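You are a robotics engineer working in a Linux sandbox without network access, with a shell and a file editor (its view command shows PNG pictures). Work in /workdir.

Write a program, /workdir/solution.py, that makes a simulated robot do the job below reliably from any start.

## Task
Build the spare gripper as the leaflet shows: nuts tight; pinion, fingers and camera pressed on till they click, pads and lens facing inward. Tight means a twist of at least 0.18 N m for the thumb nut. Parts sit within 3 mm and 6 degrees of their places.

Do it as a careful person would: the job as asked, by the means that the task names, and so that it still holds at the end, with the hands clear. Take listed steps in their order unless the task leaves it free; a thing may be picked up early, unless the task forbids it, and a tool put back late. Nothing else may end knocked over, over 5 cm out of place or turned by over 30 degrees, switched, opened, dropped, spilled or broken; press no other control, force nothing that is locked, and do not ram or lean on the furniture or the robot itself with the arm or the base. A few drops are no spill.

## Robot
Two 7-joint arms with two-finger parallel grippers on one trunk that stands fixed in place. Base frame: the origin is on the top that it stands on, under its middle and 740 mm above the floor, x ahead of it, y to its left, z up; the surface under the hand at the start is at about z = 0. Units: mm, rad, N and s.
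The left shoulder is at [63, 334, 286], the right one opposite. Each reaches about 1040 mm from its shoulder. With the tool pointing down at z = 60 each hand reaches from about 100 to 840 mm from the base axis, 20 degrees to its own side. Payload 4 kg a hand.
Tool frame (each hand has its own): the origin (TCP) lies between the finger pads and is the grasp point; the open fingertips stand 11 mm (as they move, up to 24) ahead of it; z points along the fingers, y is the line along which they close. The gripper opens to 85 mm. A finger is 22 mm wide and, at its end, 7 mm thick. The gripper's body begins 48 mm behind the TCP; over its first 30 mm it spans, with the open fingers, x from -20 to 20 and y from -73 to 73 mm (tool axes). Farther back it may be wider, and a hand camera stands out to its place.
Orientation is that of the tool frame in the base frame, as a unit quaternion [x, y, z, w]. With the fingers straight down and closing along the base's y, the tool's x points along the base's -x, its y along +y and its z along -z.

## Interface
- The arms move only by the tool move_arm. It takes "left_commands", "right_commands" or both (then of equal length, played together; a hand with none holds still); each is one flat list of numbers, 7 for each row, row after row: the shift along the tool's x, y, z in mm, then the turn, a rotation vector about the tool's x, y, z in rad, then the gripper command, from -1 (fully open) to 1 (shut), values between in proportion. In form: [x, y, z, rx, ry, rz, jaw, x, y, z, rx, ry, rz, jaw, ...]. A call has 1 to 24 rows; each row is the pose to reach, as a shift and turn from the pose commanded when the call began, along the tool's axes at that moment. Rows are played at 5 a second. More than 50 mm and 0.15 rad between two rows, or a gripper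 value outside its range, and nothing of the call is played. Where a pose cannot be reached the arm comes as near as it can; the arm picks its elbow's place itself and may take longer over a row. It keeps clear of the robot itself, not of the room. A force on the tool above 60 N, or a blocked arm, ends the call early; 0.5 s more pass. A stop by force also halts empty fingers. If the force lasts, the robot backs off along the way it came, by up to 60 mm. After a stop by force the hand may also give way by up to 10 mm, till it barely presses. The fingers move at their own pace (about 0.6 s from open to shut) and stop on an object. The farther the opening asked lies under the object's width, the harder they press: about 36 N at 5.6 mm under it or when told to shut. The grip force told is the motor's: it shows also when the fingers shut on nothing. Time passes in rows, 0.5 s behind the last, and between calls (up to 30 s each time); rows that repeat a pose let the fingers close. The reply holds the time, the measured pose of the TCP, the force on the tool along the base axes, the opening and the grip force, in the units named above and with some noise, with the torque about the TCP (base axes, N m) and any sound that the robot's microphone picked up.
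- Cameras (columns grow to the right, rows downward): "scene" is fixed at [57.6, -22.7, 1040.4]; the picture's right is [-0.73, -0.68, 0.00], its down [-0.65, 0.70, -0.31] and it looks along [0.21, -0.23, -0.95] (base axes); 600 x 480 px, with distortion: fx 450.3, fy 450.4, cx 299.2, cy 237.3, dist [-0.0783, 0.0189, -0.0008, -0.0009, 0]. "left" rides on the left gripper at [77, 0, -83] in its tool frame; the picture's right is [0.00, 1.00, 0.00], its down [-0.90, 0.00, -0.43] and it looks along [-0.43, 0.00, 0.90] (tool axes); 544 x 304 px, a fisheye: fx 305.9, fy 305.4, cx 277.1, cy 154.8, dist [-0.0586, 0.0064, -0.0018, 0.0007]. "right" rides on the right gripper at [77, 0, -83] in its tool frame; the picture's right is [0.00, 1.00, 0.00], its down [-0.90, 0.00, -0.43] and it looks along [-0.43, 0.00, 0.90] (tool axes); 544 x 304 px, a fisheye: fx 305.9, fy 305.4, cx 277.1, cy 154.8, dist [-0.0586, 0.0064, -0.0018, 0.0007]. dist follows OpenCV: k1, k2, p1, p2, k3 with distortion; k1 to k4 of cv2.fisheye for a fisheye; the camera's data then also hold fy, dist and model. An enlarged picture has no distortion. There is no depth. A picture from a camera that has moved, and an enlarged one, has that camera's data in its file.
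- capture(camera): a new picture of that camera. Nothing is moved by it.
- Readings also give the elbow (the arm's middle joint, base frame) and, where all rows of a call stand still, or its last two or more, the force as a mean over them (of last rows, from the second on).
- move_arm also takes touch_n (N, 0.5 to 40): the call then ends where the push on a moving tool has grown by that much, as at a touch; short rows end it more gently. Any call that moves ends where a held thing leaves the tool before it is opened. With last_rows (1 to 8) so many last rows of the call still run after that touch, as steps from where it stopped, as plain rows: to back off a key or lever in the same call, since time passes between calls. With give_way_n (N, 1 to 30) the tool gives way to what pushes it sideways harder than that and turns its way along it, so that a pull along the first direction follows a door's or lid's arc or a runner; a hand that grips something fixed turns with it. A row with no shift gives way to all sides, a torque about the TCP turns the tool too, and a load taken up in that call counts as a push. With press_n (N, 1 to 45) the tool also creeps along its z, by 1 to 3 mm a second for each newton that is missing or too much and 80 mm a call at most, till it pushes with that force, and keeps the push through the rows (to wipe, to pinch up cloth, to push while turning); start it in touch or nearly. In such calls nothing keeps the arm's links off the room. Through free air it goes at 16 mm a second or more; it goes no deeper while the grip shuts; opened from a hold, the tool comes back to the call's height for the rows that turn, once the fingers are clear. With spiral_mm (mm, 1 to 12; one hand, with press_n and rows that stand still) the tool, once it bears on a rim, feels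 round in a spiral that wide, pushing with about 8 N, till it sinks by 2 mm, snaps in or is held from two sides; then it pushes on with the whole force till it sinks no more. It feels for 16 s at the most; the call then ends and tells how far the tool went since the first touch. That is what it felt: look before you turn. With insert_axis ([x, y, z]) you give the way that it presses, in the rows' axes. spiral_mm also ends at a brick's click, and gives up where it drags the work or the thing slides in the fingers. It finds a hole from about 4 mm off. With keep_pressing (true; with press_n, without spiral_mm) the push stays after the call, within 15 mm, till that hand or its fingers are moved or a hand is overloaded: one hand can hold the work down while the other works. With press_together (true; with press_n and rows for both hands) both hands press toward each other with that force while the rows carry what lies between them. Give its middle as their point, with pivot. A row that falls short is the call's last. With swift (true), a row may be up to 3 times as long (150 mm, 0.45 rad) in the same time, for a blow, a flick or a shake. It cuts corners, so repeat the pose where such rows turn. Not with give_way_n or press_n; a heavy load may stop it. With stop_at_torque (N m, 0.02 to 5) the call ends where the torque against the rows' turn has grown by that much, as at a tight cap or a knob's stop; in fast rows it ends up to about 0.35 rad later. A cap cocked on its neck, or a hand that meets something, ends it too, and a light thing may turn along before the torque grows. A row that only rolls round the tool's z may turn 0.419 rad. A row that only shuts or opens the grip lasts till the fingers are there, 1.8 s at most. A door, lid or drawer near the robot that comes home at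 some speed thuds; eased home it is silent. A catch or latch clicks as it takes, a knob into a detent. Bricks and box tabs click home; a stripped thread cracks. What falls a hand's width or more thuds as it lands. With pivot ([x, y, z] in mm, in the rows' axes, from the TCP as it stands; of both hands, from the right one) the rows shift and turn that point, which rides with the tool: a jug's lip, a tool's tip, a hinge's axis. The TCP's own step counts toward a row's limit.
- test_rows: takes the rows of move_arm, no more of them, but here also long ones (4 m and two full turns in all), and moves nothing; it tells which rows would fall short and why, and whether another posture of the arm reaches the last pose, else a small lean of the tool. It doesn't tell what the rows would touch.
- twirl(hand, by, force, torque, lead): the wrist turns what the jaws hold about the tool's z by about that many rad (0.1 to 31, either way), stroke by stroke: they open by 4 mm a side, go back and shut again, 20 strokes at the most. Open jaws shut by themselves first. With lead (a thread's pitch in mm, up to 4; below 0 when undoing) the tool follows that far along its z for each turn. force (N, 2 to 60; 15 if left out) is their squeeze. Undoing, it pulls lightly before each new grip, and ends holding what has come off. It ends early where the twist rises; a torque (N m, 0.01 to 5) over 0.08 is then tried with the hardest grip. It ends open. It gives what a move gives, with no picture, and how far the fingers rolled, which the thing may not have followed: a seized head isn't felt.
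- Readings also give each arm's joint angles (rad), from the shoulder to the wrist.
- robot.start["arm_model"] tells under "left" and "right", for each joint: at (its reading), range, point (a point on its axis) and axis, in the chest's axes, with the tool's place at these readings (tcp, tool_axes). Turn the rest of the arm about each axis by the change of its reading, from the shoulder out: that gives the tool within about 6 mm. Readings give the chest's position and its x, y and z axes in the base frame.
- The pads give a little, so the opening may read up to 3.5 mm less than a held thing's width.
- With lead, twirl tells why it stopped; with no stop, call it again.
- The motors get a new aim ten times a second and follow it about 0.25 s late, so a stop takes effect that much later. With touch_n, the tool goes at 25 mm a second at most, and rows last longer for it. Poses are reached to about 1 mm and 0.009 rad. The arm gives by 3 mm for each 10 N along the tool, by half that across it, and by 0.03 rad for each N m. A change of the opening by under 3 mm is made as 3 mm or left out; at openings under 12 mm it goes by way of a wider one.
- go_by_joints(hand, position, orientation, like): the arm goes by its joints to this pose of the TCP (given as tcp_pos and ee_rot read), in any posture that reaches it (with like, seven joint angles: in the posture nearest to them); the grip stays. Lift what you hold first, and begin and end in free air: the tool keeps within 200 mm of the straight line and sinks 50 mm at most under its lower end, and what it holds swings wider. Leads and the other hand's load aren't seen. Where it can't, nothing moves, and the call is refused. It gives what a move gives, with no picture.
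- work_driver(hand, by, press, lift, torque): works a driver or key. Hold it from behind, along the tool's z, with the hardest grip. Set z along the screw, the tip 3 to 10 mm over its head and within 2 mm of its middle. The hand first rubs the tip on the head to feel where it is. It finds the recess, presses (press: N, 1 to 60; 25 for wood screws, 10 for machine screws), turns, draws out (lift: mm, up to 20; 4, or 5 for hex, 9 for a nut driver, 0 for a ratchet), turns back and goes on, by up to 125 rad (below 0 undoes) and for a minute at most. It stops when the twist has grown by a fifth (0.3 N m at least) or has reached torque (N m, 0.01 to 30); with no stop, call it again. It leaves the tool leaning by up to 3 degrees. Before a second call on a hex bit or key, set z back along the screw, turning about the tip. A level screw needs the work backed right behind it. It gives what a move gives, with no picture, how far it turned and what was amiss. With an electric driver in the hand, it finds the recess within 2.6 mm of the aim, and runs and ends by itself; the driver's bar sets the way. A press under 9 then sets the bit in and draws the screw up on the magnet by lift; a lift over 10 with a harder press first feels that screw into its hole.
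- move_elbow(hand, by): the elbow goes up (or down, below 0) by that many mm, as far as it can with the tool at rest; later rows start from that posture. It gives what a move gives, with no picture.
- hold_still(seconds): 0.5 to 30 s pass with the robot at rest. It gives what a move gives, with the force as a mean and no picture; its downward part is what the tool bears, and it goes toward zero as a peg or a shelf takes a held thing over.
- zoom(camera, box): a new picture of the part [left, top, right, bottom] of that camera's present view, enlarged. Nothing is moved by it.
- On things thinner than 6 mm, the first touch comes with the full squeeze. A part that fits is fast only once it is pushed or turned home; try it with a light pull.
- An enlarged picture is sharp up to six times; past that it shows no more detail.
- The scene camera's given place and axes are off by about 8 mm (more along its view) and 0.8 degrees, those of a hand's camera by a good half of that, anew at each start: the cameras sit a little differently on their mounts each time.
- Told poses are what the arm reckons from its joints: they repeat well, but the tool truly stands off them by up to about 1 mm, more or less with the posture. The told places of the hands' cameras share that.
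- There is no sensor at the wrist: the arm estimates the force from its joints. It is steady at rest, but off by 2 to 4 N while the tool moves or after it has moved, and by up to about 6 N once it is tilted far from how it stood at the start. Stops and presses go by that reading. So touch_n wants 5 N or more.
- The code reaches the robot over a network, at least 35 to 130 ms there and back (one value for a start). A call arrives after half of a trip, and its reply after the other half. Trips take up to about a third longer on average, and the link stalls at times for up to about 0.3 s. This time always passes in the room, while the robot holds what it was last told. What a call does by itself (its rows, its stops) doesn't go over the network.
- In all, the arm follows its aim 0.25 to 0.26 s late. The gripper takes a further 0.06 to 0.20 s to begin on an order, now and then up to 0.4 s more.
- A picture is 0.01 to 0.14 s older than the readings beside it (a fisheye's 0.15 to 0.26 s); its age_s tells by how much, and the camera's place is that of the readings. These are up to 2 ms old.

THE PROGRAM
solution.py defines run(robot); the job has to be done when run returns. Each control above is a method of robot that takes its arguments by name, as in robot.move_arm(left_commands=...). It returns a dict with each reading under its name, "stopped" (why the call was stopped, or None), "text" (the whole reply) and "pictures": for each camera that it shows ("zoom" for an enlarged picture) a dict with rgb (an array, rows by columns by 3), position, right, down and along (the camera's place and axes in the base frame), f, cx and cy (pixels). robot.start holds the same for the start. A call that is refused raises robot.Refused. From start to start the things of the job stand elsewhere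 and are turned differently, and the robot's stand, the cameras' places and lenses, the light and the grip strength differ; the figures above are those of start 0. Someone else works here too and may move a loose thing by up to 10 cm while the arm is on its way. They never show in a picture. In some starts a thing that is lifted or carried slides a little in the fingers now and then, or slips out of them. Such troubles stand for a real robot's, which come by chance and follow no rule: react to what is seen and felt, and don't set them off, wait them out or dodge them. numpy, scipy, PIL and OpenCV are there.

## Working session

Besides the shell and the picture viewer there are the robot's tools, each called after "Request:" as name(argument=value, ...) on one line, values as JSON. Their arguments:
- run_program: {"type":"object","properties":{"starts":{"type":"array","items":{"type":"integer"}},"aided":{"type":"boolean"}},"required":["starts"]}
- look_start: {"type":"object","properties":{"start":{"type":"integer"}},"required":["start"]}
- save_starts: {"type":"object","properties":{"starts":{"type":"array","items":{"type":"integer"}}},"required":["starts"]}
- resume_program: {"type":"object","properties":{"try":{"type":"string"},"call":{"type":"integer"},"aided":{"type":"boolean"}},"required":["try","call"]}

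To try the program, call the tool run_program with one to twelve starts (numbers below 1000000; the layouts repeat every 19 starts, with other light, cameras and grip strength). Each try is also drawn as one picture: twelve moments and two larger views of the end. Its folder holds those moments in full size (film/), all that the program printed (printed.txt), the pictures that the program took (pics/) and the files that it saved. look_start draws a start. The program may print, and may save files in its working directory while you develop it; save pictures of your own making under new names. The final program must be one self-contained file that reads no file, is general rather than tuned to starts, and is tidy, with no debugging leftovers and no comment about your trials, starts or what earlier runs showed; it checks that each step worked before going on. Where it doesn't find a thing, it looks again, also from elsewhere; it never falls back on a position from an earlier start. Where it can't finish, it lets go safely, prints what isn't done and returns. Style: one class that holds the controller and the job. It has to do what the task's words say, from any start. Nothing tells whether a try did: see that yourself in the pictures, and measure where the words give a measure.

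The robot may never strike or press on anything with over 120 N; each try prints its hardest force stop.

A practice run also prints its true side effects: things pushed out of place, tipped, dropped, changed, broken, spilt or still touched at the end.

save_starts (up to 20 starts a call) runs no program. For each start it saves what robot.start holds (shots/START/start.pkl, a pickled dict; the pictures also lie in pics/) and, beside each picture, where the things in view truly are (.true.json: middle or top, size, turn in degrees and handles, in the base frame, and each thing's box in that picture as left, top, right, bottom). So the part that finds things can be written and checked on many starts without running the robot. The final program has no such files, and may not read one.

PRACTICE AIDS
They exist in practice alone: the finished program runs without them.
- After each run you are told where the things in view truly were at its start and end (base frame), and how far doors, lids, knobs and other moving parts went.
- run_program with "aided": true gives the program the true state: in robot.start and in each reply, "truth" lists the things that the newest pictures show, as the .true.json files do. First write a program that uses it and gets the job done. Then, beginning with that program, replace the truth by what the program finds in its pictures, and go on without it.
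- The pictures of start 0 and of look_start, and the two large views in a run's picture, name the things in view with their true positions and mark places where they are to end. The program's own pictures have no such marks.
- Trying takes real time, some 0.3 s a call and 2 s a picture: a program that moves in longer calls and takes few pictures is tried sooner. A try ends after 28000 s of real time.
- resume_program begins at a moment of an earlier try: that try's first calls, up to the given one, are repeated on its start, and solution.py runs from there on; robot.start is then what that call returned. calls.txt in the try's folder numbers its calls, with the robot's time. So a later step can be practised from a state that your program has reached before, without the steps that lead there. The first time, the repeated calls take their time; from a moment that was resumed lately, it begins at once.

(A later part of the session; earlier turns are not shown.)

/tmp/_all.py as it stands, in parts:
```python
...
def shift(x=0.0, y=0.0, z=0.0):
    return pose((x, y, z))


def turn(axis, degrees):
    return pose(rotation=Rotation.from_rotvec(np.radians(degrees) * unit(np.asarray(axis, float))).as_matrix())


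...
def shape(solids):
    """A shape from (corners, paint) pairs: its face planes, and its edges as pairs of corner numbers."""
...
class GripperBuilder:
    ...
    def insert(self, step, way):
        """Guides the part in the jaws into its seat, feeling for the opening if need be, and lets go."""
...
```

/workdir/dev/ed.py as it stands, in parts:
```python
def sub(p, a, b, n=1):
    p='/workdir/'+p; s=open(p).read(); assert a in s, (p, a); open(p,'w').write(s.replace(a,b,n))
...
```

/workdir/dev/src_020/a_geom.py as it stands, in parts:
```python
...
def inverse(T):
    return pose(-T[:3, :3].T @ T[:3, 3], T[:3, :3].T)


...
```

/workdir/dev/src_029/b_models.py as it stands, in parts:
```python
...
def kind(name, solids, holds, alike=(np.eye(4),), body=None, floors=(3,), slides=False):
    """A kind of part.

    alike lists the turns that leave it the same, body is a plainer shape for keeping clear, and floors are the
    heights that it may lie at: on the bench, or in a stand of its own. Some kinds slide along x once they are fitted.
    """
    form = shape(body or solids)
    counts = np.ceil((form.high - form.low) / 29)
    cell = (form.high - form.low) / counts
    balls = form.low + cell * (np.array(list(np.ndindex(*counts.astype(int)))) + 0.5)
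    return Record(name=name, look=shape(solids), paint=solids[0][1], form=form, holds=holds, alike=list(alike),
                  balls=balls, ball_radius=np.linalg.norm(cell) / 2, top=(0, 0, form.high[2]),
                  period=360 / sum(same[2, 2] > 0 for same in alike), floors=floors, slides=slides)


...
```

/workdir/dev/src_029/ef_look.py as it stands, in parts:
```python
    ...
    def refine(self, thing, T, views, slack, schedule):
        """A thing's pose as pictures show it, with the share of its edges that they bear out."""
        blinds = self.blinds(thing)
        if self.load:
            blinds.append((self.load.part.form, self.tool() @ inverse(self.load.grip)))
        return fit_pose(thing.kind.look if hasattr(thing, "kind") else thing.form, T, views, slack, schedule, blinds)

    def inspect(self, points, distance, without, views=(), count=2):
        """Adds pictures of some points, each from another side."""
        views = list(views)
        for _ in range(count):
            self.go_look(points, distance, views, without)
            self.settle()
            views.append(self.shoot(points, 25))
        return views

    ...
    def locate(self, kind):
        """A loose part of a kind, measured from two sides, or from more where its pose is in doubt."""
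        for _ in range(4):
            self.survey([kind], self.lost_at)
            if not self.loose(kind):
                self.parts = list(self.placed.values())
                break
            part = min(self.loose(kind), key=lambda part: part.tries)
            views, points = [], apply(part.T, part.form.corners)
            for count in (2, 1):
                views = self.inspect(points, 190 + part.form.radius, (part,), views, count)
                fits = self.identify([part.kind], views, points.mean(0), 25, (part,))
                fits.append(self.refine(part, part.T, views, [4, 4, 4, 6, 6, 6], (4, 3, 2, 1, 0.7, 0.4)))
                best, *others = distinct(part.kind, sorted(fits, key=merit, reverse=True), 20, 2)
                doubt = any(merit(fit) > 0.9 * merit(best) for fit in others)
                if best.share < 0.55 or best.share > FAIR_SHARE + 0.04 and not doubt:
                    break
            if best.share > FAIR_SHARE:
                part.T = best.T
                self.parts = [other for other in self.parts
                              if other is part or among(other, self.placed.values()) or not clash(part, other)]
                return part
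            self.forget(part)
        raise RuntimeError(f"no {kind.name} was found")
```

```bash
cd /workdir; python - <<'EOF'
import sys; sys.path.insert(0,'dev')
from ed import *
sub('src/b_models.py','''    heights that it may lie at: on the bench, or in a stand of its own. Some kinds slide along x once they are fitted.
''','''    heights that it may lie at: on the bench, or in a stand of its own. Some kinds slide along x once they are fitted.
    Its flips are the half turns that leave its first solid the same, so that they are easily mistaken for it.
''')
sub('src/b_models.py','''    return Record(name=name, look=shape(solids), paint=solids[0][1], form=form, holds=holds, alike=list(alike),
''','''    centre = shift(*solids[0][0].mean(0))
    return Record(name=name, look=shape(solids), paint=solids[0][1], form=form, holds=holds, alike=list(alike),
                  flips=[centre @ turn(axis, 180) @ inverse(centre) for axis in (X, Y, Z)],
''')
sub('src/ef_look.py','''                fits.append(self.refine(part, part.T, views, [4, 4, 4, 6, 6, 6], (4, 3, 2, 1, 0.7, 0.4)))
''','''                fits.append(self.refine(part, part.T, views, [4, 4, 4, 6, 6, 6], (4, 3, 2, 1, 0.7, 0.4)))
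                fits += self.flipped(part, max(fits, key=merit).T, views)
''')
sub('src/ef_look.py','''    def inspect(self''','''    def flipped(self, part, T, views):
        """Fits of a part in the poses that may be mistaken for this one."""
        return [self.refine(part, T @ flip, views, [4, 4, 4, 6, 6, 6], (2, 1, 0.7, 0.4)) for flip in part.kind.flips]

    def inspect(self''')
EOF
for s in 65 91 79; do echo "== $s"; grep -n -E "TROUBLE|STOPPED" runs/029_start$s/log.txt | cut -c1-200; done; grep -h FINAL runs/029_*/log.txt | cut -c1-330; cat dev/ctx.sh
```

```text
== 65
105:TROUBLE pinion: the jaws did not close on the pinion as planned
873:TROUBLE The gripper is built.
== 91
340:TROUBLE first nut: the jaws did not close on the nut as planned
918:TROUBLE The gripper is built.
== 79
110:STOPPED 108 move_arm stopped in row 5 (right hand): the held thing left the tool; the commanded pose is now the measured one
111:TROUBLE pinion: the pinion did not come up with the hand
136:TROUBLE pinion: the hand met something on its way down to the pinion
160:TROUBLE pinion: the hand met something on its way down to the pinion
704:STOPPED 651 go_by_joints stopped (left hand): the held thing left the tool; the commanded pose is now the measured one
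708:TROUBLE first finger: the left arm was stopped on its way: stopped (left hand): the held thing left the tool; the commanded pose is now the measured one
892:STOPPED 814 go_by_joints stopped (right hand): the held thing left the tool; the commanded pose is now the measured one
894:TROUBLE second finger: the right arm was stopped on its way: stopped (right hand): the held thing left the tool; the commanded pose is now the measured one
958:STOPPED 871 go_by_joints stopped (right hand): the held thing left the tool; the commanded pose is now the measured one
960:TROUBLE second finger: the right arm was stopped on its way: stopped (right hand): the held thing left the tool; the commanded pose is now the measured one
1115:TROUBLE The gripper is built.
FINAL motor [-1.   0.4  0.3]/0 pinion [-1.   0.4  0.6]/0 1rack [-0.  -0.4  0.5]/0 2rack [2.1 0.1 0.5]/0 cover [1.  0.4 1. ]/0 1nut [-0.1  0.5  0.5]/0 2nut [0.1 0.2 0.5]/0 1finger [0.6 0.3 0.7]/0 2finger [1.4 0.4 0.7]/0 bracket [-0.1  0.3  0.1]/0 camera [-0.1  0.8 -0.3]/0
FINAL motor [-1.   0.4  0.9]/0 pinion [-1.   0.4  1.2]/0 1rack [ 0.  -0.3  1. ]/0 2rack [0.1 1.2 1. ]/0 cover [-1.   0.4  1.6]/0 1nut [-0.   0.6  1. ]/0 2nut [0.2 0.3 1.1]/0 1finger [0.7 0.4 1.3]/0 2finger [-0.5  0.5  1.2]/0 bracket [-0.1  0.3  0.5]/0 camera [-0.   5.9  0.1]/0
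FINAL motor [-0.  -0.6  0.5]/0 pinion [ 0.  -0.6  0.8]/0 1rack [-1.   0.6  0.6]/0 2rack [1.1 0.1 0.6]/0 cover [1.  0.4 1.2]/0 1nut [-0.1  0.3  0.6]/0 2nut [0.1 0.4 0.7]/0 1finger [-1.4 -0.6  0.8]/0 2finger [0.4 0.4 0.8]/0 bracket [0.  0.3 0.2]/0 camera [ 0.1 -0.2 -0.3]/0
FINAL motor [ 0.  -0.3  0.6]/0 pinion [ 0.  -0.3  0.9]/0 1rack [-0.7  0.1  0.8]/0 2rack [-1.3 -0.1  0.8]/0 cover [-0.7  0.4  1.3]/0 1nut [-0.5 -0.2  0.8]/0 2nut [-0.1  0.2  0.8]/0 1finger [-1.   0.3  1. ]/0 2finger [-1.  -0.3  1. ]/0 bracket [-0.8 -0.3  0.3]/0 camera [-0.8 -0.6 -0.1]/0
FINAL motor [-0.   0.4  0. ]/0 pinion [-0.   0.4  0.3]/0 1rack [-0.1 -0.3  0.2]/0 2rack [2.  0.2 0.2]/0 cover [-0.  -0.6  0.7]/0 1nut [-0.1 -0.6  0.2]/0 2nut [ 0.1 -0.5  0.2]/0 1finger [-0.4  0.5  0.4]/0 2finger [1.4 0.4 0.4]/0 bracket [ 0.  -0.7 -0.3]/0 camera [ 0.  -0.1 -0.8]/0
FINAL motor [-0.7  0.4  0.4]/0 pinion [-0.7  0.4  0.7]/0 1rack [0.7 0.2 0.6]/0 2rack [-0.7  0.6  0.6]/0 cover [1.4 1.1 1.1]/0 1nut [0.1 0.5 0.7]/0 2nut [-0.2  0.2  0.6]/0 1finger [1.8 0.3 0.8]/0 2finger [-0.4  0.5  0.8]/0 bracket [ 0.6 -0.3  0.1]/0 camera [ 0.6 -0.6 -0.3]/0
FINAL motor [ 0.7 -1.  -0.2]/0 1rack [-0.1 -0.6 -0.1]/0 2rack [-0.7 -0.8 -0.1]/0 cover [-0.7 -1.   0.5]/0 1nut [ 0.1 -1.   0.1]/0 2nut [ 0.5 -0.4 -0.1]/0 1finger [-0.4 -0.4  0.1]/0 2finger [-0.4 -1.   0.2]/0 bracket [-0.1 -1.  -0.5]/0 camera [ 0.6 -0.6 -0.9]/0
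FINAL motor [-0.  -0.3  0.4]/0 pinion [-0.  -0.3  0.7]/0 1rack [-0.8  0.1  0.5]/0 2rack [ 0.  -0.1  0.5]/0 cover [0.7 0.4 1.1]/0 1nut [-0.6 -0.5  0.6]/0 2nut [ 0.5 -0.2  0.6]/0 1finger [-0.4 -0.3  0.8]/0 2finger [ 0.3 -0.4  0.8]/0 bracket [ 0.1 -1.   0.1]/0 camera [ 0.1  0.1 -0.3]/0
FINAL motor [-0.  -0.6  0.6]/0 pinion [-0.  -0.6  0.9]/0 1rack [-1.1 -0.3  0.7]/0 2rack [-1.9  0.2  0.7]/0 cover [-1.  -0.6  1.3]/0 1nut [-0.1 -0.7  0.7]/0 2nut [ 0.1 -0.5  0.8]/0 1finger [-1.4 -0.5  0.9]/0 2finger [-1.6 -0.6  0.9]/0 bracket [ 0.1 -0.7  0.2]/0 camera [ 0.1 -0.1 -0.2]/0
FINAL motor [ 0.  -0.3  0.7]/0 pinion [ 0.  -0.4  1. ]/0 1rack [-0.7  0.1  0.8]/0 2rack [ 0.1 -0.1  0.8]/0 cover [-0.7 -1.1  1.4]/0 1nut [-0.5 -0.2  0.8]/0 2nut [ 0.6 -0.6  0.9]/0 1finger [-0.3 -0.5  1. ]/0 2finger [ 0.4 -0.3  1. ]/0 bracket [-0.8 -0.3  0.4]/0 camera [-0.1  0.  -0. ]/0
FINAL motor [-0.   0.4  0. ]/0 pinion [0.  0.4 0.3]/0 1rack [-0.   0.7  0.2]/0 2rack [2.1 0.2 0.2]/0 cover [1.  1.4 0.7]/0 1nut [-0.1  0.4  0.2]/0 2nut [0.1 0.5 0.3]/0 1finger [0.6 0.5 0.4]/0 2finger [1.4 0.4 0.4]/0 bracket [ 1.   0.3 -0.3]/0 camera [ 1.1 -0.1 -0.7]/0
FINAL motor [-0.  -0.3  0.5]/0 pinion [ 0.  -0.3  0.8]/0 1rack [-0.8  0.1  0.6]/0 2rack [ 0.1 -0.1  0.6]/0 cover [-0.7  0.4  1.2]/0 1nut [-0.5 -0.4  0.6]/0 2nut [ 0.6 -0.2  0.7]/0 1finger [-0.3 -0.3  0.9]/0 2finger [-0.3  0.3  0.8]/0 bracket [0.1 0.4 0.2]/0 camera [ 0.1  0.1 -0.3]/0
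#!/bin/bash
# ctx.sh run pattern before [nth] : log lines before a trouble
d=/workdir/runs/$1; n=$(grep -n "$2" $d/log.txt | sed -n "${4:-1}p" | cut -d: -f1)
head -n $((n+${A:-0})) $d/log.txt | grep -v "${V:-hold_\|every row is in\|SAVED}" | sed 's/ M \[[^]]*\]//; s/ g [0-9.]*//' | tail -n $(($3+1)) | cut -c1-${W:-200}
```

```bash
cd /workdir; dev/ctx.sh 029_start65 "TROUBLE pinion" 12; echo; dev/ctx.sh 029_start91 "TROUBLE first nut" 12; echo; sed -n 95,185p runs/029_start79/log.txt | grep -v "hold_\|every row is in\|SAVED" | sed 's/ M \[[^]]*\]//; s/ g [0-9.]*//' | cut -c1-170
```

```text
  #93 163.30 go_by r  [-255.51  -40.21  111.76] lean 20 F [0.7, -0.6, -0.8] w 85.20 [ 1.17  0.62  0.03  1.75 -0.52  0.62 -1.78] 
ident 25 [-293.  -62.   11.] ['pinion'] pinion 0.94/282 pinion 0.31/-141 TRUE [0.2 0.8 0.2] tilt 27 cpu 2.01
fit 26 pinion share 0.94 len 649 change [ 0.27 -0.37 -0.09 -0.18  0.35  0.05]
LOCATED pinion [-292.33  -61.78   10.68] tilt 27 TRUE [0.2 0.8 0.2] tilt 27
plan 4.70 right leans 9.80 30.01 w 26 gc 0.20 hov 75 to [-0.07  0.44 62.4 ] cpu 8.63
  #96 178.00 go_by r  [-299.    -48.55  104.67] lean 10 F [0.1, 0.7, 0.4] w 85.20 [ 1.27  0.82  0.04  1.29 -0.22  1.06 -2.4 ] 
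  #97 179.30 move_ r  [-298.8   -48.65  105.07] lean 10 F [0.5, 0.4, 0.2] w 38.40  
  #99 180.50 move_ r  [-297.51  -51.24   85.57] lean 10 F [-0.2, -0.9, -0.2] w 38.40  
fit 27 pinion share 0.90 len 348 change [-0.05 -0.2  -0.14 -0.19 -0.02  0.01]
  #101 181.70 move_ r  [-297.81  -51.24   85.17] lean 10 F [-0.1, -0.9, -0.9] w 38.40  
  #102 184.80 move_ r {'touch_n': 10} [-295.71  -59.7    30.66] lean 10 F [-1.0, -0.8, -0.4] w 38.40  
  #103 186.00 move_ r  [-295.51  -59.2    30.96] lean 10 F [1.0, -1.3, 1.3] w 0.00  
TROUBLE pinion: the jaws did not close on the pinion as planned

ident 80 [-247.   19.   13.] ['nut'] nut 0.96/127 nut 0.59/34 TRUE [-0.2 -0.1 -0.2] tilt 0 cpu 1.13
fit 81 nut share 0.96 len 274 change [ 0.36 -1.11  0.5  -0.24 -0.2   0.08]
LOCATED nut [-246.18   18.29   14.95] tilt 0 TRUE [-0.2 -0.1 -0.2] tilt 0
plan 0.28 right leans 0.13 0.08 w 25.20 gc 0.00 hov 75 to [74.11 -0.   83.  ] cpu 0.31
  #307 523.10 go_by r  [-199.48  180.69  197.47] lean 18 F [-1.1, -2.9, -0.2] w 84.70 [ 1.26  0.42  0.02  1.75 -0.16  0.67 -1.18] 
  #308 527.50 go_by r  [-246.02   17.79  107.89] lean 0 F [0.3, -0.6, 1.4] w 84.70 [ 1.58  0.53  0.01  1.88 -0.01  0.74  0.13] 
  #309 528.60 move_ r  [-246.02   18.08  108.29] lean 0 F [0.5, -1.1, 1.1] w 37.20  
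  #311 529.60 move_ r  [-246.33   17.66   88.29] lean 0 F [1.1, -1.7, 1.3] w 37.20  
fit 82 nut share 0.89 len 135 change [-1.81 -0.12  0.01 -0.08  0.06 -0.05]
  #313 530.40 move_ r  [-245.76   19.78   88.79] lean 0 F [0.9, -2.1, 1.3] w 37.20  
  #314 533.40 move_ r {'touch_n': 10} [-245.56   19.93   33.49] lean 0 F [-1.0, 0.7, 1.2] w 37.20  
  #315 534.50 move_ r  [-245.49   19.86   33.29] lean 0 F [-0.9, 0.6, 1.6] w 0.00  
TROUBLE first nut: the jaws did not close on the nut as planned

  #97 144.90 go_by r  [-29.8  197.99 103.4 ] lean 30 F [-0.4, -1.2, -0.3] w 85.20 [-0.01  0.69  0.02  1.75  0.17  1.2  -1.68] 
ident 24 [-18. 147.   8.] ['pinion'] pinion 0.95/262 pinion 0.34/-105 TRUE [-0.7  0.2 -0.7] tilt 16 cpu 1.95
fit 25 pinion share 0.95 len 583 change [-1.27 -0.59  1.5   0.85  1.46  0.75]
LOCATED pinion [-17.19 146.47   9.24] tilt 16 TRUE [-0.7  0.2 -0.7] tilt 16
plan 3.93 right leans 17.02 22.49 w 26 gc 0.19 hov 75 to [-0.11  1.04 62.4 ] cpu 38.07
  #100 178.40 go_by r  [ -3.63 160.47 103.37] lean 17 F [-0.1, 0.1, 0.4] w 85.20 [-0.54  0.44  0.01  2.16 -0.37  0.75 -1.47] 
  #101 179.80 move_ r  [ -3.83 160.48 103.17] lean 17 F [0.0, 0.1, 0.1] w 37.50  
  #103 180.90 move_ r  [ -7.04 157.59  83.27] lean 17 F [-0.6, 0.3, -0.1] w 37.50  
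fit 26 pinion share 0.96 len 325 change [-0.44  0.04 -0.1  -0.09  0.06 -0.  ]
  #105 181.90 move_ r  [ -6.94 157.79  83.47] lean 17 F [-0.5, 0.3, 0.1] w 37.50  
  #106 184.90 move_ r {'touch_n': 10} [-14.07 149.33  29.67] lean 17 F [-0.1, 0.8, 0.0] w 37.50  
  #107 186.10 move_ r  [-13.97 149.43  29.77] lean 17 F [0.4, 0.3, -0.2] w 25.10  
  #108 187.90 move_ r {'touch_n': 18} [-11.46 151.61  49.07] lean 17 F [0.5, -0.5, -0.3] w 0.00  stopped in row 5 (right hand): the held thing left the tool; the commande
STOPPED 108 move_arm stopped in row 5 (right hand): the held thing left the tool; the commanded pose is now the measured one
TROUBLE pinion: the pinion did not come up with the hand
  #110 190.20 move_ r  [-11.46 151.51  48.97] lean 17 F [0.4, -0.7, -0.4] w 24.80  
  #111 192.00 move_ r  [ -3.83 160.68 103.37] lean 17 F [-0.7, 0.4, -0.7] w 24.80  
  #112 195.10 go_by r  [ 18.13 120.85 274.73] lean 0 F [-0.1, 0.1, 0.3] w 24.80 [-0.37 -0.05  0.04  2.02  0.    1.17 -2.21] 
ident 28 [-14. 150.  15.] ['pinion'] pinion 0.82/73 pinion 0.36/-49 TRUE [0.4 0.2 0.7] tilt 0 cpu 0.66
survey 27 11 parts
  #116 200.10 go_by r  [ -1.5  202.28 100.99] lean 30 F [0.5, -0.7, 0.2] w 24.80 [-0.24  0.73  0.    1.67  0.02  1.26 -1.9 ] 
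  #119 205.70 go_by r  [-67.03 139.41 115.98] lean 32 F [-0.3, -1.3, -0.1] w 24.80 [-0.09  0.62 -0.13  1.89  0.14  1.2  -0.66] 
  #120 214.40 go_by r  [-32.3  203.09 101.31] lean 30 F [-0.3, -0.8, 0.1] w 24.80 [-0.06  0.7  -0.    1.72  0.14  1.23  2.11] 
ident 29 [-17. 152.   5.] ['pinion'] pinion 0.95/257 pinion 0.37/-82 TRUE [-0.1  0.4 -0.5] tilt 0 cpu 1.86
fit 30 pinion share 0.95 len 570 change [ 0.45 -0.26  1.16  0.43 -0.23 -0.03]
LOCATED pinion [-17.   152.89   6.08] tilt 0 TRUE [-0.1  0.4 -0.5] tilt 0
plan 3.81 right leans 22.83 22.49 w 26 gc 0.19 hov 75 to [-0.11  1.04 62.4 ] cpu 19.06
  #123 245.20 go_by r  [-13.13 153.28 101.77] lean 23 F [0.0, 0.1, 0.0] w 24.80 [-0.62  0.47 -0.01  2.16 -0.44  0.8  -0.58] 
  #124 246.20 move_ r  [-13.23 153.28 101.67] lean 23 F [-0.1, -0.3, 0.2] w 38.10  
  #126 247.30 move_ r  [-13.24 152.49  81.67] lean 23 F [-1.1, 0.4, 0.4] w 38.10  
fit 31 pinion share 0.95 len 318 change [-0.3  -0.51 -0.13 -0.23 -0.05  0.08]
  #128 248.30 move_ r  [-13.24 152.59  81.77] lean 23 F [-1.0, 0.3, 0.4] w 38.10  
  #129 251.50 move_ r {'touch_n': 10} [-12.26 152.73  31.77] lean 23 F [-0.4, -0.8, 2.0] w 38.10  stopped in row 12 (right hand): TOUCH
TROUBLE pinion: the hand met something on its way down to the pinion
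  #131 253.60 move_ r  [-12.26 152.63  31.77] lean 23 F [-0.6, -0.4, 0.6] w 45.00  
  #132 255.60 move_ r  [-13.93 152.88 101.27] lean 23 F [-0.3, -1.3, -0.5] w 45.00  
  #133 260.30 go_by r  [ -0.4  202.77 101.99] lean 30 F [0.2, -0.7, 1.2] w 45.00 [-0.24  0.73  0.02  1.66  0.01  1.27 -1.88] 
  #136 265.90 go_by r  [-66.44 131.9  121.38] lean 40 F [0.1, 0.0, -0.1] w 45.00 [-0.17  0.69  0.04  1.82 -0.11  1.33 -0.7 ] 
  #137 274.70 go_by r  [-32.2  202.09 102.51] lean 30 F [-0.2, -1.1, 0.3] w 45.00 [-0.06  0.7  -0.01  1.72  0.14  1.23  2.11] 
ident 32 [-17. 153.   6.] ['pinion'] pinion 0.94/253 pinion 0.38/-81 TRUE [-0.1  0.3 -0.5] tilt 0 cpu 1.77
fit 33 pinion share 0.94 len 571 change [ 0.55 -0.24  0.1   0.05 -0.25 -0.08]
LOCATED pinion [-17.05 152.83   6.04] tilt 0 TRUE [-0.1  0.3 -0.5] tilt 0
plan 3.88 left leans 14.63 15.03 w 26 gc 0.60 hov 75 to [-0.11  1.04 62.4 ] cpu 19.23
  #140 301.60 go_by r  [202.52  58.59 350.71] lean 20 F [-1.1, -1.2, -0.4] w 45.00 [-0.23  0.15  0.58  1.63  0.25  1.48  0.81] 
  #141 306.10 go_by r  [ 170.24 -277.34  420.41] lean 0 F [-0.4, -0.5, 0.8] w 45.00 [-0.4  -0.38  1.18  1.55  0.36  1.73 -0.48] 
  #142 309.80 go_by l  [-284.68  252.33  289.86] lean 3 F [0.2, -0.4, 0.5] w 85.20 [ 0.88  0.72 -0.06  0.87  0.08  1.53 -0.1 ] 
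  #143 311.90 go_by l  [-14.73 153.78 102.97] lean 14 F [-0.5, -1.9, 0.4] w 85.20 [ 1.2   1.23 -0.02  0.43  0.02  1.23  0.02] 
  #144 313.00 move_ l  [-14.93 154.18 103.17] lean 14 F [-1.0, -1.6, 0.4] w 37.50  
  #146 314.10 move_ l  [-14.84 153.49  83.17] lean 14 F [-0.7, -0.9, -0.9] w 37.50  
fit 34 pinion share 0.87 len 219 change [-0.19  0.57 -0.08 -0.03 -0.02 -0.03]
  #148 315.10 move_ l  [-14.84 153.49  83.17] lean 14 F [-0.7, -0.9, -0.7] w 37.50  
  #149 318.30 move_ l {'touch_n': 10} [-15.56 153.63  30.47] lean 15 F [-0.3, 1.6, 5.0] w 37.50  
TROUBLE pinion: the hand met something on its way down to the pinion
  #151 320.80 move_ l  [-15.86 153.63  30.17] lean 14 F [0.6, -0.3, 1.4] w 45.00  
  #152 323.10 move_ l  [-14.93 153.28 100.47] lean 15 F [-0.2, -1.4, 0.3] w 45.00  
  #153 325.60 go_by l  [-68.42 168.22 102.9 ] lean 30 F [-0.5, -1.8, -0.3] w 45.00 [ 1.01  0.97 -0.02  1.1  -0.5   0.74 -0.13] 
  #156 332.60 go_by l  [-68.74 136.92 102.18] lean 30 F [0.1, -2.1, -0.4] w 45.00 [ 1.15  0.88 -0.02  1.31 -0.2   0.45  1.58] 
ident 35 [-18. 153.   6.] ['pinion'] pinion 0.92/223 pinion 0.24/-181 TRUE [ 0.6 -1.1  0.9] tilt 0 cpu 1.83
fit 36 pinion share 0.92 len 527 change [-0.97 -0.17 -1.31 -0.09 -0.16 -0.13]
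LOCATED pinion [-18.51 152.13   4.64] tilt 0 TRUE [ 0.6 -1.1  0.9] tilt 0
plan 4.22 left leans 14.81 15.03 w 26 gc 0.60 hov 97 to [-0.11  1.04 62.4 ] cpu 12.86
  #159 356.20 go_by l  [-43.45 116.49 112.16] lean 15 F [-0.9, -0.3, 0.8] w 45.00 [ 1.31  1.11  0.    0.66  0.18  1.18 -0.75] 
  #160 357.20 move_ l  [-43.45 116.49 112.26] lean 15 F [-0.8, -0.2, 0.7] w 37.50  
  #162 358.50 move_ l  [-29.45 137.91  75.47] lean 15 F [-0.5, -0.7, 0.9] w 37.50  
fit 37 pinion share 0.93 len 169 change [ 0.29 -0.33  0.02 -0.04 -0.04  0.08]
  #164 359.40 move_ l  [-28.55 138.41  75.17] lean 15 F [-0.4, -0.9, 1.1] w 37.50  
  #165 363.00 move_ l {'touch_n': 10} [-17.27 154.93  27.17] lean 15 F [1.6, 1.0, 1.6] w 37.50  
  #166 364.90 move_ l  [-16.77 154.23  27.47] lean 15 F [0.6, -0.6, 2.9] w 24.80  
  #167 366.30 move_ l {'touch_n': 18} [-16.96 155.02  46.37] lean 15 F [-0.4, -0.1, -0.1] w 24.80  
  #168 368.40 move_ l  [-43.25 116.09 111.56] lean 15 F [-0.2, -0.2, 0.6] w 24.80  
load 38 True share 0.80 [ 0.47 -0.12  0.76  0.05  0.24 -0.96] TRUE [ 0.2 -1.   1.1] tilt 1
  #170 370.70 go_by l  [-22.88 165.03 189.98] lean 26 F [-1.3, 0.6, -0.1] w 24.80 [ 1.31  1.02  0.06  0.68  0.25  1.09 -0.35] 
  #171 373.10 go_by l  [  1.99   1.85 143.16] lean 15 F [0.8, -0.7, -0.4] w 24.80 [ 1.37  1.08 -0.02  0.63 -0.04  1.18  0.19] 
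```

```bash
cd /workdir; cat src/e_job.py
```

```text
# ---------------------------------------------------------------- grips

@lru_cache(maxsize=None)
def grips(name):
    """The ways to hold a kind of part: the tool's pose in the part's frame, the width, and a cost."""
    kind, found = KINDS[name], {}
    for order, place in enumerate(kind.holds):
        for (rank, skew, depth), pitch, side in itertools.product(place.offsets, np.arange(-180, 180, 7.5), (0, 180)):
            T = place.T @ turn(Y, pitch) @ shift(skew, 0, depth - tip(place.width)) @ turn(Z, side)
            x, y, z = apply(inverse(T), kind.form.beads).T
            bite = np.minimum(tip(place.width) - z, 13 - np.abs(x))[np.abs(np.abs(y) - place.width / 2) < 1].max()
            key = min(map(tuple, (np.array(kind.alike) @ T).round(1).reshape(-1, 16)))
            if bite > 4 and key not in found:
                cost = 0.3 * order + 0.25 * rank + abs(skew) / 25 + 0.1 * max(9 - bite, 0) ** 2
                clear = apart(hand_shape(place.width + 4), T, [Record(form=kind.form, T=np.eye(4))]) > 0.5
                found[key] = clear and Record(T=T, width=place.width, cost=cost)
    return [grip for grip in found.values() if grip]


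def lean(T):
    """Degrees by which a tool leans from pointing straight down."""
    return float(np.degrees(np.arccos(np.clip(-T[2, 2], -1, 1))))


def upward(T):
    """The direction nearest to straight up in which open jaws slide off what stands between them."""
    return unit(Z - T[2, 1] * T[:3, 1])


def lean_cost(T, weight):
    return weight * lean(T) * (1 + lean(T) / 50)


def among(thing, things):
    return any(thing is other for other in things)


def clash(a, b):
    """Whether two parts would lie in each other."""
    return np.linalg.norm(apply(a.T, a.form.middle) - apply(b.T, b.form.middle)) < 10 or apart(a.form, a.T, [b]) < -4


def upright(kind, T):
    """How nearly a part stands the right way up, from -1 to 1."""
    return max((T @ same)[2, 2] for same in kind.alike)


HANDS = ("left", "right")
OTHER = {"left": "right", "right": "left"}
LOW_THINGS = Record(form=shape([(box(-1200, 1200, -1200, 1200, -50, 36), "unknown")]), T=np.eye(4))
OPEN = 85.0
MARGIN = 14.0
MOST_LEAN = 62.0
TIGHT_TORQUE = 0.35
ATTEMPTS = 8
FAIR_SHARE = 0.64
LOOSE = 3.0
TAKE_SPREAD, SPREAD = 12, 7
LIFT = 20.0
TAKE_WEIGHT, PUT_WEIGHT, PUT_WEIGHTS, REGRIP_COST = 0.02, 0.045, {"nut": 0.08, "pinion": 0.06}, 2.5
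LOOKS = ((0, 0), (-25, 0), (20, 0), (-50, 0), (-10, 28), (-10, -28))


class GripperBuilder:
    """Controls both arms and builds the gripper. A step that goes wrong raises RuntimeError and is tried anew."""

    def __init__(self, robot):
        self.robot = robot
        self.now = dict(robot.start)
        chest = pose(self.now["chest position"], np.array(self.now["chest axes"]).T)
        self.arms = {hand: make_arm(self.now["arm_model"][hand], chest) for hand in HANDS}
        self.aim = {hand: self.tool(hand) for hand in HANDS}
        self.opening = dict.fromkeys(HANDS, OPEN)
        self.lenses = {hand: make_view(self.now["pictures"][hand]) for hand in HANDS}
        self.mount = dict.fromkeys(HANDS, CAMERA_PLACE)
        self.table = {hand: bluest(self.lenses[hand]) for hand in HANDS}
        self.stand = [Record(form=form, T=np.eye(4)) for form in MAST]
        self.stand += [Record(form=PEDESTAL, T=shift(*arm.shoulder[:2])) for arm in self.arms.values()]
        self.floors = []
        self.bounds = []
        self.fixed = []
        self.parts = []
        self.housing = None
        self.site = None
        self.rest = {}
        self.hand = "right"
        self.load = None
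        self.way = None
        self.lost_at = np.zeros(3)
        self.placed = {}
        self.begun = None
        self.misfits = 0
        self.failed = []
        self.shunned = []
        self.clicked = False
        self.troubled = False
        self.chance = np.random.default_rng(0)

    # ------------------------------------------------------------ readings and plain moves

    def call(self, control, **arguments):
        try:
            reply = getattr(self.robot, control)(**arguments)
        except self.robot.Refused as refusal:
            raise RuntimeError(f"{control} was refused: {refusal}") from None
        self.now.update(reply)
        for sound in re.findall(r"snap|click|pop", "".join(re.findall(r"heard:.*", reply["text"]))):
            self.clicked = sound != "pop"
        return reply

    def tool(self, hand=None):
        hand = hand or self.hand
        return pose(self.now[hand + "_tcp_pos"], Rotation.from_quat(self.now[hand + "_ee_rot"]).as_matrix())

    def joints(self, hand=None):
        return np.array(self.now[(hand or self.hand) + "_joint angles"])

    def width(self):
        return self.now[self.hand + "_width"]

    def rows(self, poses):
        """The rows that lead the working hand through poses."""
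        back, jaw = inverse(self.aim[self.hand]), 1 - 2 * self.opening[self.hand] / OPEN
        return {self.hand + "_commands": [float(v) for T in poses for v in (*twist_of(back @ T), jaw)]}

    def play(self, poses, **options):
        """Plays poses as one call; tells whether the hand came to the last one."""
        reply = self.call("move_arm", **self.rows(poses), **options)
        far, turned = gap(self.tool(), poses[-1])
        followed = not reply["stopped"] and "press_n" not in options and far < 6 and turned < 8
        self.aim[self.hand] = poses[-1] if followed else self.tool()
        return followed and far < 2.5 and turned < 1.5

    def line(self, goals, step):
        """Poses along straight lines to a goal, or through several."""
        poses = [self.aim[self.hand]]
        for goal in np.reshape(goals, (-1, 4, 4)):
            start = poses[-1]
            whole = twist_of(inverse(start) @ goal)
            count = int(max(np.linalg.norm(whole[:3]) / step, np.linalg.norm(whole[3:]) / 0.12)) + 1
            poses += [start @ twist(whole * k / count) for k in range(1, count + 1)]
        return poses[1:]

    def glide(self, goals, step=25.0, **options):
        """Moves the tool straight to a pose, or through several; tells whether it came there."""
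        poses = self.line(goals, step)
        return all(self.play(poses[k:k + 24], **options) for k in range(0, len(poses), 24))

    def set_jaws(self, opening):
        self.opening[self.hand] = float(np.clip(opening, 0, OPEN))
        self.call("move_arm", **self.rows([self.aim[self.hand]]))

    # ------------------------------------------------------------ keeping clear

    def things(self, *without):
        """All that stands on the bench, as far as it is known."""
        skipped = without + ((self.load.part,) if self.load else ())
        return [thing for thing in self.bounds + self.fixed + self.parts if not among(thing, skipped)]

    def room(self, hand, q, things, load=None, whole=True):
        """For rows of joint angles, the narrowest gap round the arm; only with `whole` is the hand held off things."""
        arm, other = self.arms[hand], OTHER[hand]
        things = things + [LOW_THINGS] if whole else things
        centres, radii = ball_centres(arm, q), arm.radii
        if load:
            carried = apply(inverse(load.grip), load.part.kind.balls)
            T = tool_poses(arm, q)
            centres = np.concatenate([centres, carried @ T[:, :3, :3].transpose(0, 2, 1) + T[:, None, :3, 3]], 1)
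            radii = np.r_[radii, np.full(len(carried), load.part.kind.ball_radius)]
        gaps, end = np.full(centres.shape[:2], 80.0), None if whole else len(ARM_BALLS)
        for group, part in ((things + self.stand[:-2], slice(0, end)), (self.stand[-2:], slice(3, end))):
            for thing in group:
                room = clearance(thing.form, thing.T, centres[:, part], 110) - radii[part]
                gaps[:, part] = np.minimum(gaps[:, part], room)
        others = ball_centres(self.arms[other], self.rest.get(other, self.joints(other))[None])[0]
        between = np.linalg.norm(centres[:, :, None] - others, axis=3) - radii[:, None] - arm.radii - 15
        own = np.linalg.norm(centres[:, 9:, None] - centres[:, None, :2], axis=3) - radii[9:, None] - radii[:2]
        return np.minimum(gaps.min(1), np.minimum(between.min((1, 2)), own.min((1, 2))))

    def route(self, hand, goal):
        """Postures through which an arm goes to a goal on straight lines of its joints."""
        arm, start, things = self.arms[hand], self.joints(hand), self.things()
        load = self.load if hand == self.hand else None
        ends = np.array([start, goal])
        at_ends = self.room(hand, ends, things, load) - 2

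        def advance(a, b):
            q = np.linspace(a, b, 3 + int(np.abs(b - a) @ [18, 18, 14, 14, 9, 9, 3]))
            need = np.minimum((at_ends + 45 * np.abs(q[:, None] - ends)[..., :6].max(2)).min(1), MARGIN)
            for k in range(0, len(q), 20):
                blocked = np.flatnonzero(self.room(hand, q[k:k + 20], things, load) <= need[k:k + 20])
                if len(blocked):
                    return q[int(0.7 * (k + blocked[0]))]
            return b

        def shortened(path):
            onward = next(k for k in range(len(path) - 1, 0, -1) if k == 1 or advance(path[0], path[k]) is path[k])
            return [path[onward]] + (shortened(path[onward:]) if onward < len(path) - 1 else [])

        if advance(start, goal) is goal:
            return [goal]
        trees = [[start]], [[goal]]
        for spread in (0.2, 0.35, 0.5) + (0.8, 0.4, 1.2) * 25:
            shares = np.clip(self.chance.uniform(-0.2, 1.2, (150, 1)), 0, 1)
            vias = start + (goal - start) * shares + spread * self.chance.normal(size=(150, 7))
            vias = vias[(leeway(arm, vias) > 0).all(1) & (vias[:, 3] > 0.4)]
            tools = tool_poses(arm, vias)
            vias = vias[(self.room(hand, vias, things, load) > 2 * MARGIN) & (tools[:, 2, 2] < 0) & (tools[:, 2, 3] < 620)]
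            for via in sorted(vias, key=lambda v: np.linalg.norm(v - start) + np.linalg.norm(v - goal))[:20]:
                for tree in trees:
                    path = min(tree, key=lambda path: np.abs(path[-1] - via) @ [3, 3, 2, 2, 1, 1, 0.4] + 0.3 * len(path))
                    tree.append(path + [advance(path[-1], via)])
                there, back = (tree[-1] for tree in trees)
                if advance(there[-1], back[-1]) is back[-1]:
                    return shortened(there + back[::-1])
        raise RuntimeError(f"no free way for the {hand} arm")

    def swing(self, hand, goal, T=None):
        """Turns an arm's joints to a posture, in pieces where the tool would stray far from the straight line."""
        start, arm = self.joints(hand), self.arms[hand]
        poses = tool_poses(arm, np.linspace(start, goal, 13))
        track, T = poses[:, :3, 3], poses[-1] if T is None else T
        stray = np.linalg.norm(track - np.linspace(track[0], track[-1], 13), axis=1).max()
        if stray < 130 and track[:, 2].min() > track[[0, -1], 2].min() - 30:
            try:
                reply = self.call("go_by_joints", hand=hand, position=T[:3, 3].tolist(), like=goal.tolist(),
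                                  orientation=Rotation.from_matrix(T[:3, :3]).as_quat().tolist())
            except RuntimeError:
                if np.abs(goal - start).max() > 0.45:
                    reply = None
                elif self.glide(T):
                    return
                else:
                    raise
            if reply:
                arrived = not reply["stopped"] and gap(self.tool(hand), T)[0] < 3
                self.aim[hand] = T if arrived else self.tool(hand)
                if not arrived:
                    raise RuntimeError(f"the {hand} arm was stopped on its way: {reply['stopped']}")
                return
        self.swing(hand, (start + goal) / 2)
        self.swing(hand, goal, T)

    def travel(self, hand, goal, T=None):
        """Takes an arm to a posture round all that is known, after the other arm has gone to its rest."""
        other = OTHER[hand]
        if other in self.rest and np.abs(self.joints(other) - self.rest[other]).max() > 0.3:
            rests, self.rest = self.rest, {}
            try:
                self.travel(other, rests[other])
            finally:
                self.rest = rests
        self.hand, self.way = hand, None
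        self.shunned.append(goal)
        for via in self.route(hand, goal)[:-1]:
            self.swing(hand, via)
        self.swing(hand, goal, T)
        self.shunned.pop()

    def effort(self, hand, q):
        """What it costs to take an arm to each of these postures."""
        turning = np.abs(q - self.joints(hand)) * [1, 1, 1, 1, 1, 1, 0.5]
        shunned = sum(5 * (np.abs(q - other).max(1) < 0.7) for other in self.shunned)
        return strain(self.arms[hand], q) + 0.4 * turning.max(1) + 1.5 * (hand != self.hand) + shunned

    def choose_rests(self):
        """Picks a posture for each idle arm, high and turned away from the work."""
        rests = {}
        for hand, arm in self.arms.items():
            spots = [shift(*arm.shoulder[:2], 420) @ turn(Z, azimuth) @ shift(x=reach) @ OVER
                     for azimuth in range(-150, 151, 15) for reach in (210, 300)]
            q = np.concatenate([postures(arm, T) for T in spots])
            centres = ball_centres(arm, q)[..., :2]
            off_work = np.linalg.norm(centres - self.housing.T[:2, 3], axis=2)[:, 4:].min(1)
            off_other = np.linalg.norm(centres - self.arms[OTHER[hand]].shoulder[:2], axis=2).min(1)
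            cost = strain(arm, q) - np.minimum(off_work, 520) / 80 - np.minimum(off_other, 620) / 80
            rests[hand] = q[np.where(self.room(hand, q, self.things()) > 40, cost, np.inf).argmin()]
        self.rest = rests

    # ------------------------------------------------------------ pictures

    def shoot(self, points=None, border=6.0):
        """A picture of the working hand's camera, enlarged round points if they are given."""
        hand, lens = self.hand, self.lenses[self.hand]
        if points is None:
            picture = self.call("capture", camera=hand)["pictures"][hand]
        else:
            lens.T = self.tool() @ self.mount[hand]
            pixels = np.clip(project(lens, points), 0, lens.size)
            half = np.clip(np.ptp(pixels, axis=0).max() / 2 + border, 46, lens.size[1] / 2)
            centre = np.clip((pixels.min(0) + pixels.max(0)) / 2, half, lens.size - half)
            corners = np.r_[centre - half, centre + half].round().tolist()
            picture = self.call("zoom", camera=hand, box=corners)["pictures"]["zoom"]
        view = make_view(picture)
        view.tool = pose(self.tool()[:3, 3], view.told[:3, :3] @ CAMERA_TURN.T)
        view.T = view.tool @ self.mount[hand]
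        view.hand, view.width, view.joints = hand, self.width(), {h: self.joints(h) for h in HANDS}
        view.blinds = [(hand_shape(round(self.width())), view.tool)]
        return view

    def sight_pads(self):
        """Pictures of the hand's own pads at several openings, each with the pad's pose in the tool's frame."""
        sights = []
        for opening, groups in ((25, [(0, 1)]), (55, [(0, 1)]), (OPEN, [(0,), (1,)])):
            self.set_jaws(opening)
            self.settle()
            pad = shape(pad_solids(self.width()))
            for group in groups:
                sides = [(np.eye(4), HALF)[k] for k in group]
                tips = [apply(side, pad.corners[pad.corners[:, 2] > 0]) for side in sides]
                view = self.shoot(apply(self.tool(), np.concatenate(tips)), 40)
                sights += [Record(**{**vars(view), "blinds": [], "pad": side @ shift(y=view.width / 2, z=tip(view.width))})
                           for side in sides]
        return sights

    def calibrate(self, hand):
        """Finds the camera's true place on the hand; where that is in doubt, also against another background."""
        self.hand = hand
        mount, share = fit_mount(self.sight_pads())
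        for _ in range(2):
            if share < FAIR_SHARE:
                self.glide(shift(z=25) @ self.aim[hand] @ turn(Z, -50 * np.sign(self.joints()[6])))
                mount, share = max((mount, share), fit_mount(self.sight_pads()), key=lambda fit: fit[1])
        self.mount[hand] = mount
        return share

    def go_look(self, points, distance, earlier=(), without=()):
        """Takes a hand to where its camera has a free view of points, from another side than the earlier views."""
        target, things, choices = points.mean(0), self.things(), []
        blinds = self.blinds(*without)
        for yaw, (pitch, roll) in itertools.product(range(0, 360, 30), LOOKS):
            R = turn(Z, yaw) @ turn(Y, pitch) @ turn(X, roll) @ OVER
            for far in (distance, 1.5 * distance):
                T = shift(*target) @ R @ shift(*-apply(CAMERA_PLACE, [0, -0.04 * far, far]))
                eye = T @ CAMERA_PLACE
                alike = max([1 - angle(eye[:3, 2], target - view.T[:3, 3]) / 50 for view in earlier] + [0])
                choices.append((12 * alike + 2 * (far > distance) + abs(angle(eye[:3, 2], -Z) - 30) / 25, T))
        best = Record(cost=np.inf)
        for cost, T in sorted(choices, key=lambda choice: choice[0]):
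            if cost > best.cost:
                break
            cost += 12 * hidden(Record(T=T @ CAMERA_PLACE), points, blinds).mean()
            for hand in [self.hand] if self.load else HANDS:
                q = postures(self.arms[hand], T)
                q = q[cost + self.effort(hand, q) < best.cost]
                q = q[self.room(hand, q, things, self.load) > MARGIN + 6] if len(q) else q
                if len(q):
                    costs = cost + self.effort(hand, q)
                    best = Record(cost=costs.min(), hand=hand, q=q[costs.argmin()], T=T)
        if best.cost == np.inf:
            raise RuntimeError("no place to look from")
        self.travel(best.hand, best.q, best.T)

    def blinds(self, *without):
        """The shapes and poses of all that may hide something from a camera."""
        return [(thing.form, thing.T) for thing in self.things(*without, *self.bounds) + self.stand]

    # ------------------------------------------------------------ planning a grip

    def hand_room(self, T, width, things):
        """The narrowest gap round the hand at a pose; the robot keeps some way off itself."""
        hand = hand_shape(round(width))
        return min(apart(hand, T, things), apart(hand, T, self.stand, 9) - 3)

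    def access(self, hand, T, width, spread, things, load=None, slants=(0,)):
        """How a hand comes to a tool pose, from above or else aslant; None if it can't.

        The way leads from a pose to hover at, with the arm's postures there and their costs, over two nearer ones.
        """
        arm, up = self.arms[hand], upward(T)
        low = postures(arm, T) if apart(hand_shape(round(width)), T, self.floors, 1) > 0.3 else []
        if not len(low) or self.hand_room(T, width + spread, things) < 0.5:
            return None
        low, over = low[self.room(hand, low, things, whole=False) > 8], shift(*LIFT * up) @ T
        least = min(self.hand_room(T, width, things), self.hand_room(T, width + spread, things) + 0.5,
                    self.hand_room(over, width + spread, things) + 0.5)
        shunned = sum(4 * (h == hand) * max(1 - np.dot(gap(T, P), (1 / 60, 1 / 40)), 0) for h, P in self.failed)
        cramped = None
        for slant in slants:
            out, narrowest, before, costs = apply(turn(T[:3, 1], slant), up), least, low, strain(arm, low)
            for distance in (35, 55, 80, 110, 145, 185, 225) if not slant or out @ T[:3, 2] < -0.6 else ():
                hover = shift(*distance * out) @ over
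                narrowest = min(narrowest, self.hand_room(hover, width + spread, things) + 0.5)
                q = postures(arm, hover)
                if narrowest < 1 or not len(q) or not len(before):
                    break
                if load and apart(load.part.form, hover @ inverse(load.grip), self.stand + things * bool(slant)) < 2:
                    break
                change = np.abs(q[:, None] - before).max(2)
                costs = np.where(change < 0.7, costs + change, np.inf).min(1)
                room = np.where(costs < np.inf, self.room(hand, q, things, load), -np.inf)
                good = room > (MARGIN + 2 if room.max() > MARGIN + 2 else 5)
                if good.any():
                    total = (costs + strain(arm, q))[good] / 2 + 0.3 * max(4 - narrowest, 0) + shunned + abs(slant) / 60
                    total += np.maximum(MARGIN + 2 - room[good], 0) / 4
                    way = Record(hand=hand, T=T, over=over, near=shift(*35 * out) @ over, hover=hover, q=q[good],
                                 costs=total, cost=total.min())
                    if room.max() > MARGIN + 2:
                        return way
                    cramped = cramped if cramped and cramped.cost < way.cost else way
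                going = (costs < np.inf) & (self.room(hand, q, things, whole=False) > 8)
                before, costs = q[going], costs[going]
        return cramped

    def ways(self, hand, part, grip, place, taking, weight):
        """All ways for a hand that takes or puts a part at a pose, one for each like turn of the part."""
        found, things, load = [], self.things(part), Record(part=part, grip=grip.T)
        spread, slants = (TAKE_SPREAD, (0, 35, -35)) if taking else (SPREAD, (0,))
        for same in part.kind.alike:
            T = place @ same @ grip.T
            way = lean(T) < MOST_LEAN and self.access(hand, T, grip.width, spread, things, load, slants)
            if way:
                found.append(Record(**vars(way), same=same, total=way.cost + lean_cost(T, weight)))
        return found

    def transfer(self, part, source, target, weight, known, limit=np.inf):
        """The cheapest way under a limit for one hand to take a part from one pose to another, or None."""
        def ends(hand, number, place, taking, weight):
            key = (hand, number, place.tobytes(), taking)
            if key not in known:
                known[key] = self.ways(hand, part, choices[number], place, taking, weight)
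            return known[key]

        def least_leans(place):
            ups = (place @ np.array(part.kind.alike))[:, 2, :3]
            return np.degrees(np.arccos(np.clip(-ups @ np.array([g.T[:3, 2] for g in choices]).T, -1, 1))).min(0)

        choices, best = grips(part.kind.name), None
        leans = np.array([least_leans(source), least_leans(target)])
        bounds = [g.cost for g in choices] + [TAKE_WEIGHT, weight] @ (leans * (1 + leans / 50))
        for number in np.argsort(bounds):
            if bounds[number] + 0.9 > limit:
                break
            for hand in HANDS if leans[:, number].max() < MOST_LEAN else ():
                takes = ends(hand, number, source, True, TAKE_WEIGHT)
                for take, put in itertools.product(takes, ends(hand, number, target, False, weight) if takes else ()):
                    turned = angle(take.T[:3, 0], put.T[:3, 0]) / 150
                    cost = choices[number].cost + take.total + put.total + turned + 0.7 * (hand != self.hand)
                    if cost < limit:
                        limit, best = cost, Record(cost=cost, grip=choices[number], take=take, put=put, target=target)
        return best

    def free_spots(self, part):
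        """Level places with room to set a part down, spread over the work area, the handiest first."""
        x, y = np.mgrid[-320:400:20, -240:220:20].reshape(2, -1)
        on_mat = inset(MAT, x, y)
        spots = apply(self.housing.T, np.c_[x, y, np.where(on_mat > 0, MAT_TOP, 0)])
        room = np.min([clearance(thing.form, thing.T, spots + 7 * Z, 150) - part.form.radius
                       for thing in self.things(part) + self.stand], 0)
        reach = np.array([np.linalg.norm(spots - arm.shoulder * [1, 1, 0], axis=1) for arm in self.arms.values()])
        cost = np.abs(reach - 430).min(0) / 100 + np.hypot(x, y) / 200 - np.minimum(room, 70) / 25
        cost += sum(3 * (np.linalg.norm(spots - T[:3, 3], axis=1) < 70) for _, T in self.failed)
        chosen = []
        for k in np.argsort(cost):
            if room[k] > 25 and abs(on_mat[k]) > part.form.radius + 4:
                if all(np.linalg.norm(spots[k] - other) > 110 for other in chosen):
                    chosen.append(spots[k])
        return chosen[:6]

    def places(self, part, spots, rest):
        """Poses in which a part may rest on these spots, lined up with the housing."""
        period = part.kind.period if abs(rest[2, 2]) > 0.99 else 360
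        return [shift(*spot) @ turn(Z, heading(self.site) + yaw) @ rest for spot in spots for yaw in np.arange(0, period, 45)]

    def plan(self, part, target):
        """How to take a part next: straight to its target, or to a spot where it can be gripped better; or None."""
        known, weight, spots = {}, PUT_WEIGHTS.get(part.kind.name, PUT_WEIGHT), self.free_spots(part)
        best = self.transfer(part, part.T, target, weight, known)
        limit, spare = best.cost - REGRIP_COST - 3 * part.regrips if best else np.inf, None
        if limit < 5:
            return best
        for rest, drop in itertools.product(rests(part.kind.name), (0, 4)):
            gain = upright(part.kind, rest) - upright(part.kind, part.T)
            for between in self.places(part, spots, shift(z=drop) @ rest) if gain > -0.5 and (gain < 0.5 or not drop) else ():
                first = self.transfer(part, part.T, between, TAKE_WEIGHT, known, limit - 1)
                second = first and self.transfer(part, shift(z=-drop) @ between, target, weight, known, limit - first.cost)
                if second:
                    best, limit = first, first.cost + second.cost - 0.3
                elif gain > 0.5 or part.regrips < 2:
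                    spare = spare or first
            if best:
                return best
        return spare

    def hover(self, way, opening=None):
        """Goes to where a way down begins, sets the jaws, and makes sure that the arm can follow it."""
        self.failed.append((way.hand, way.T))
        q = way.q[(way.costs + self.effort(way.hand, way.q) - strain(self.arms[way.hand], way.q)).argmin()]
        self.travel(way.hand, q, way.hover)
        self.way = way
        if opening is not None:
            self.set_jaws(opening)
        if not self.reachable(self.line([way.over, way.T], 25)):
            raise RuntimeError("the arm cannot follow the way down")

    def reachable(self, poses):
        return not any("fall short" in key for key in self.call("test_rows", **self.rows(poses)))
```

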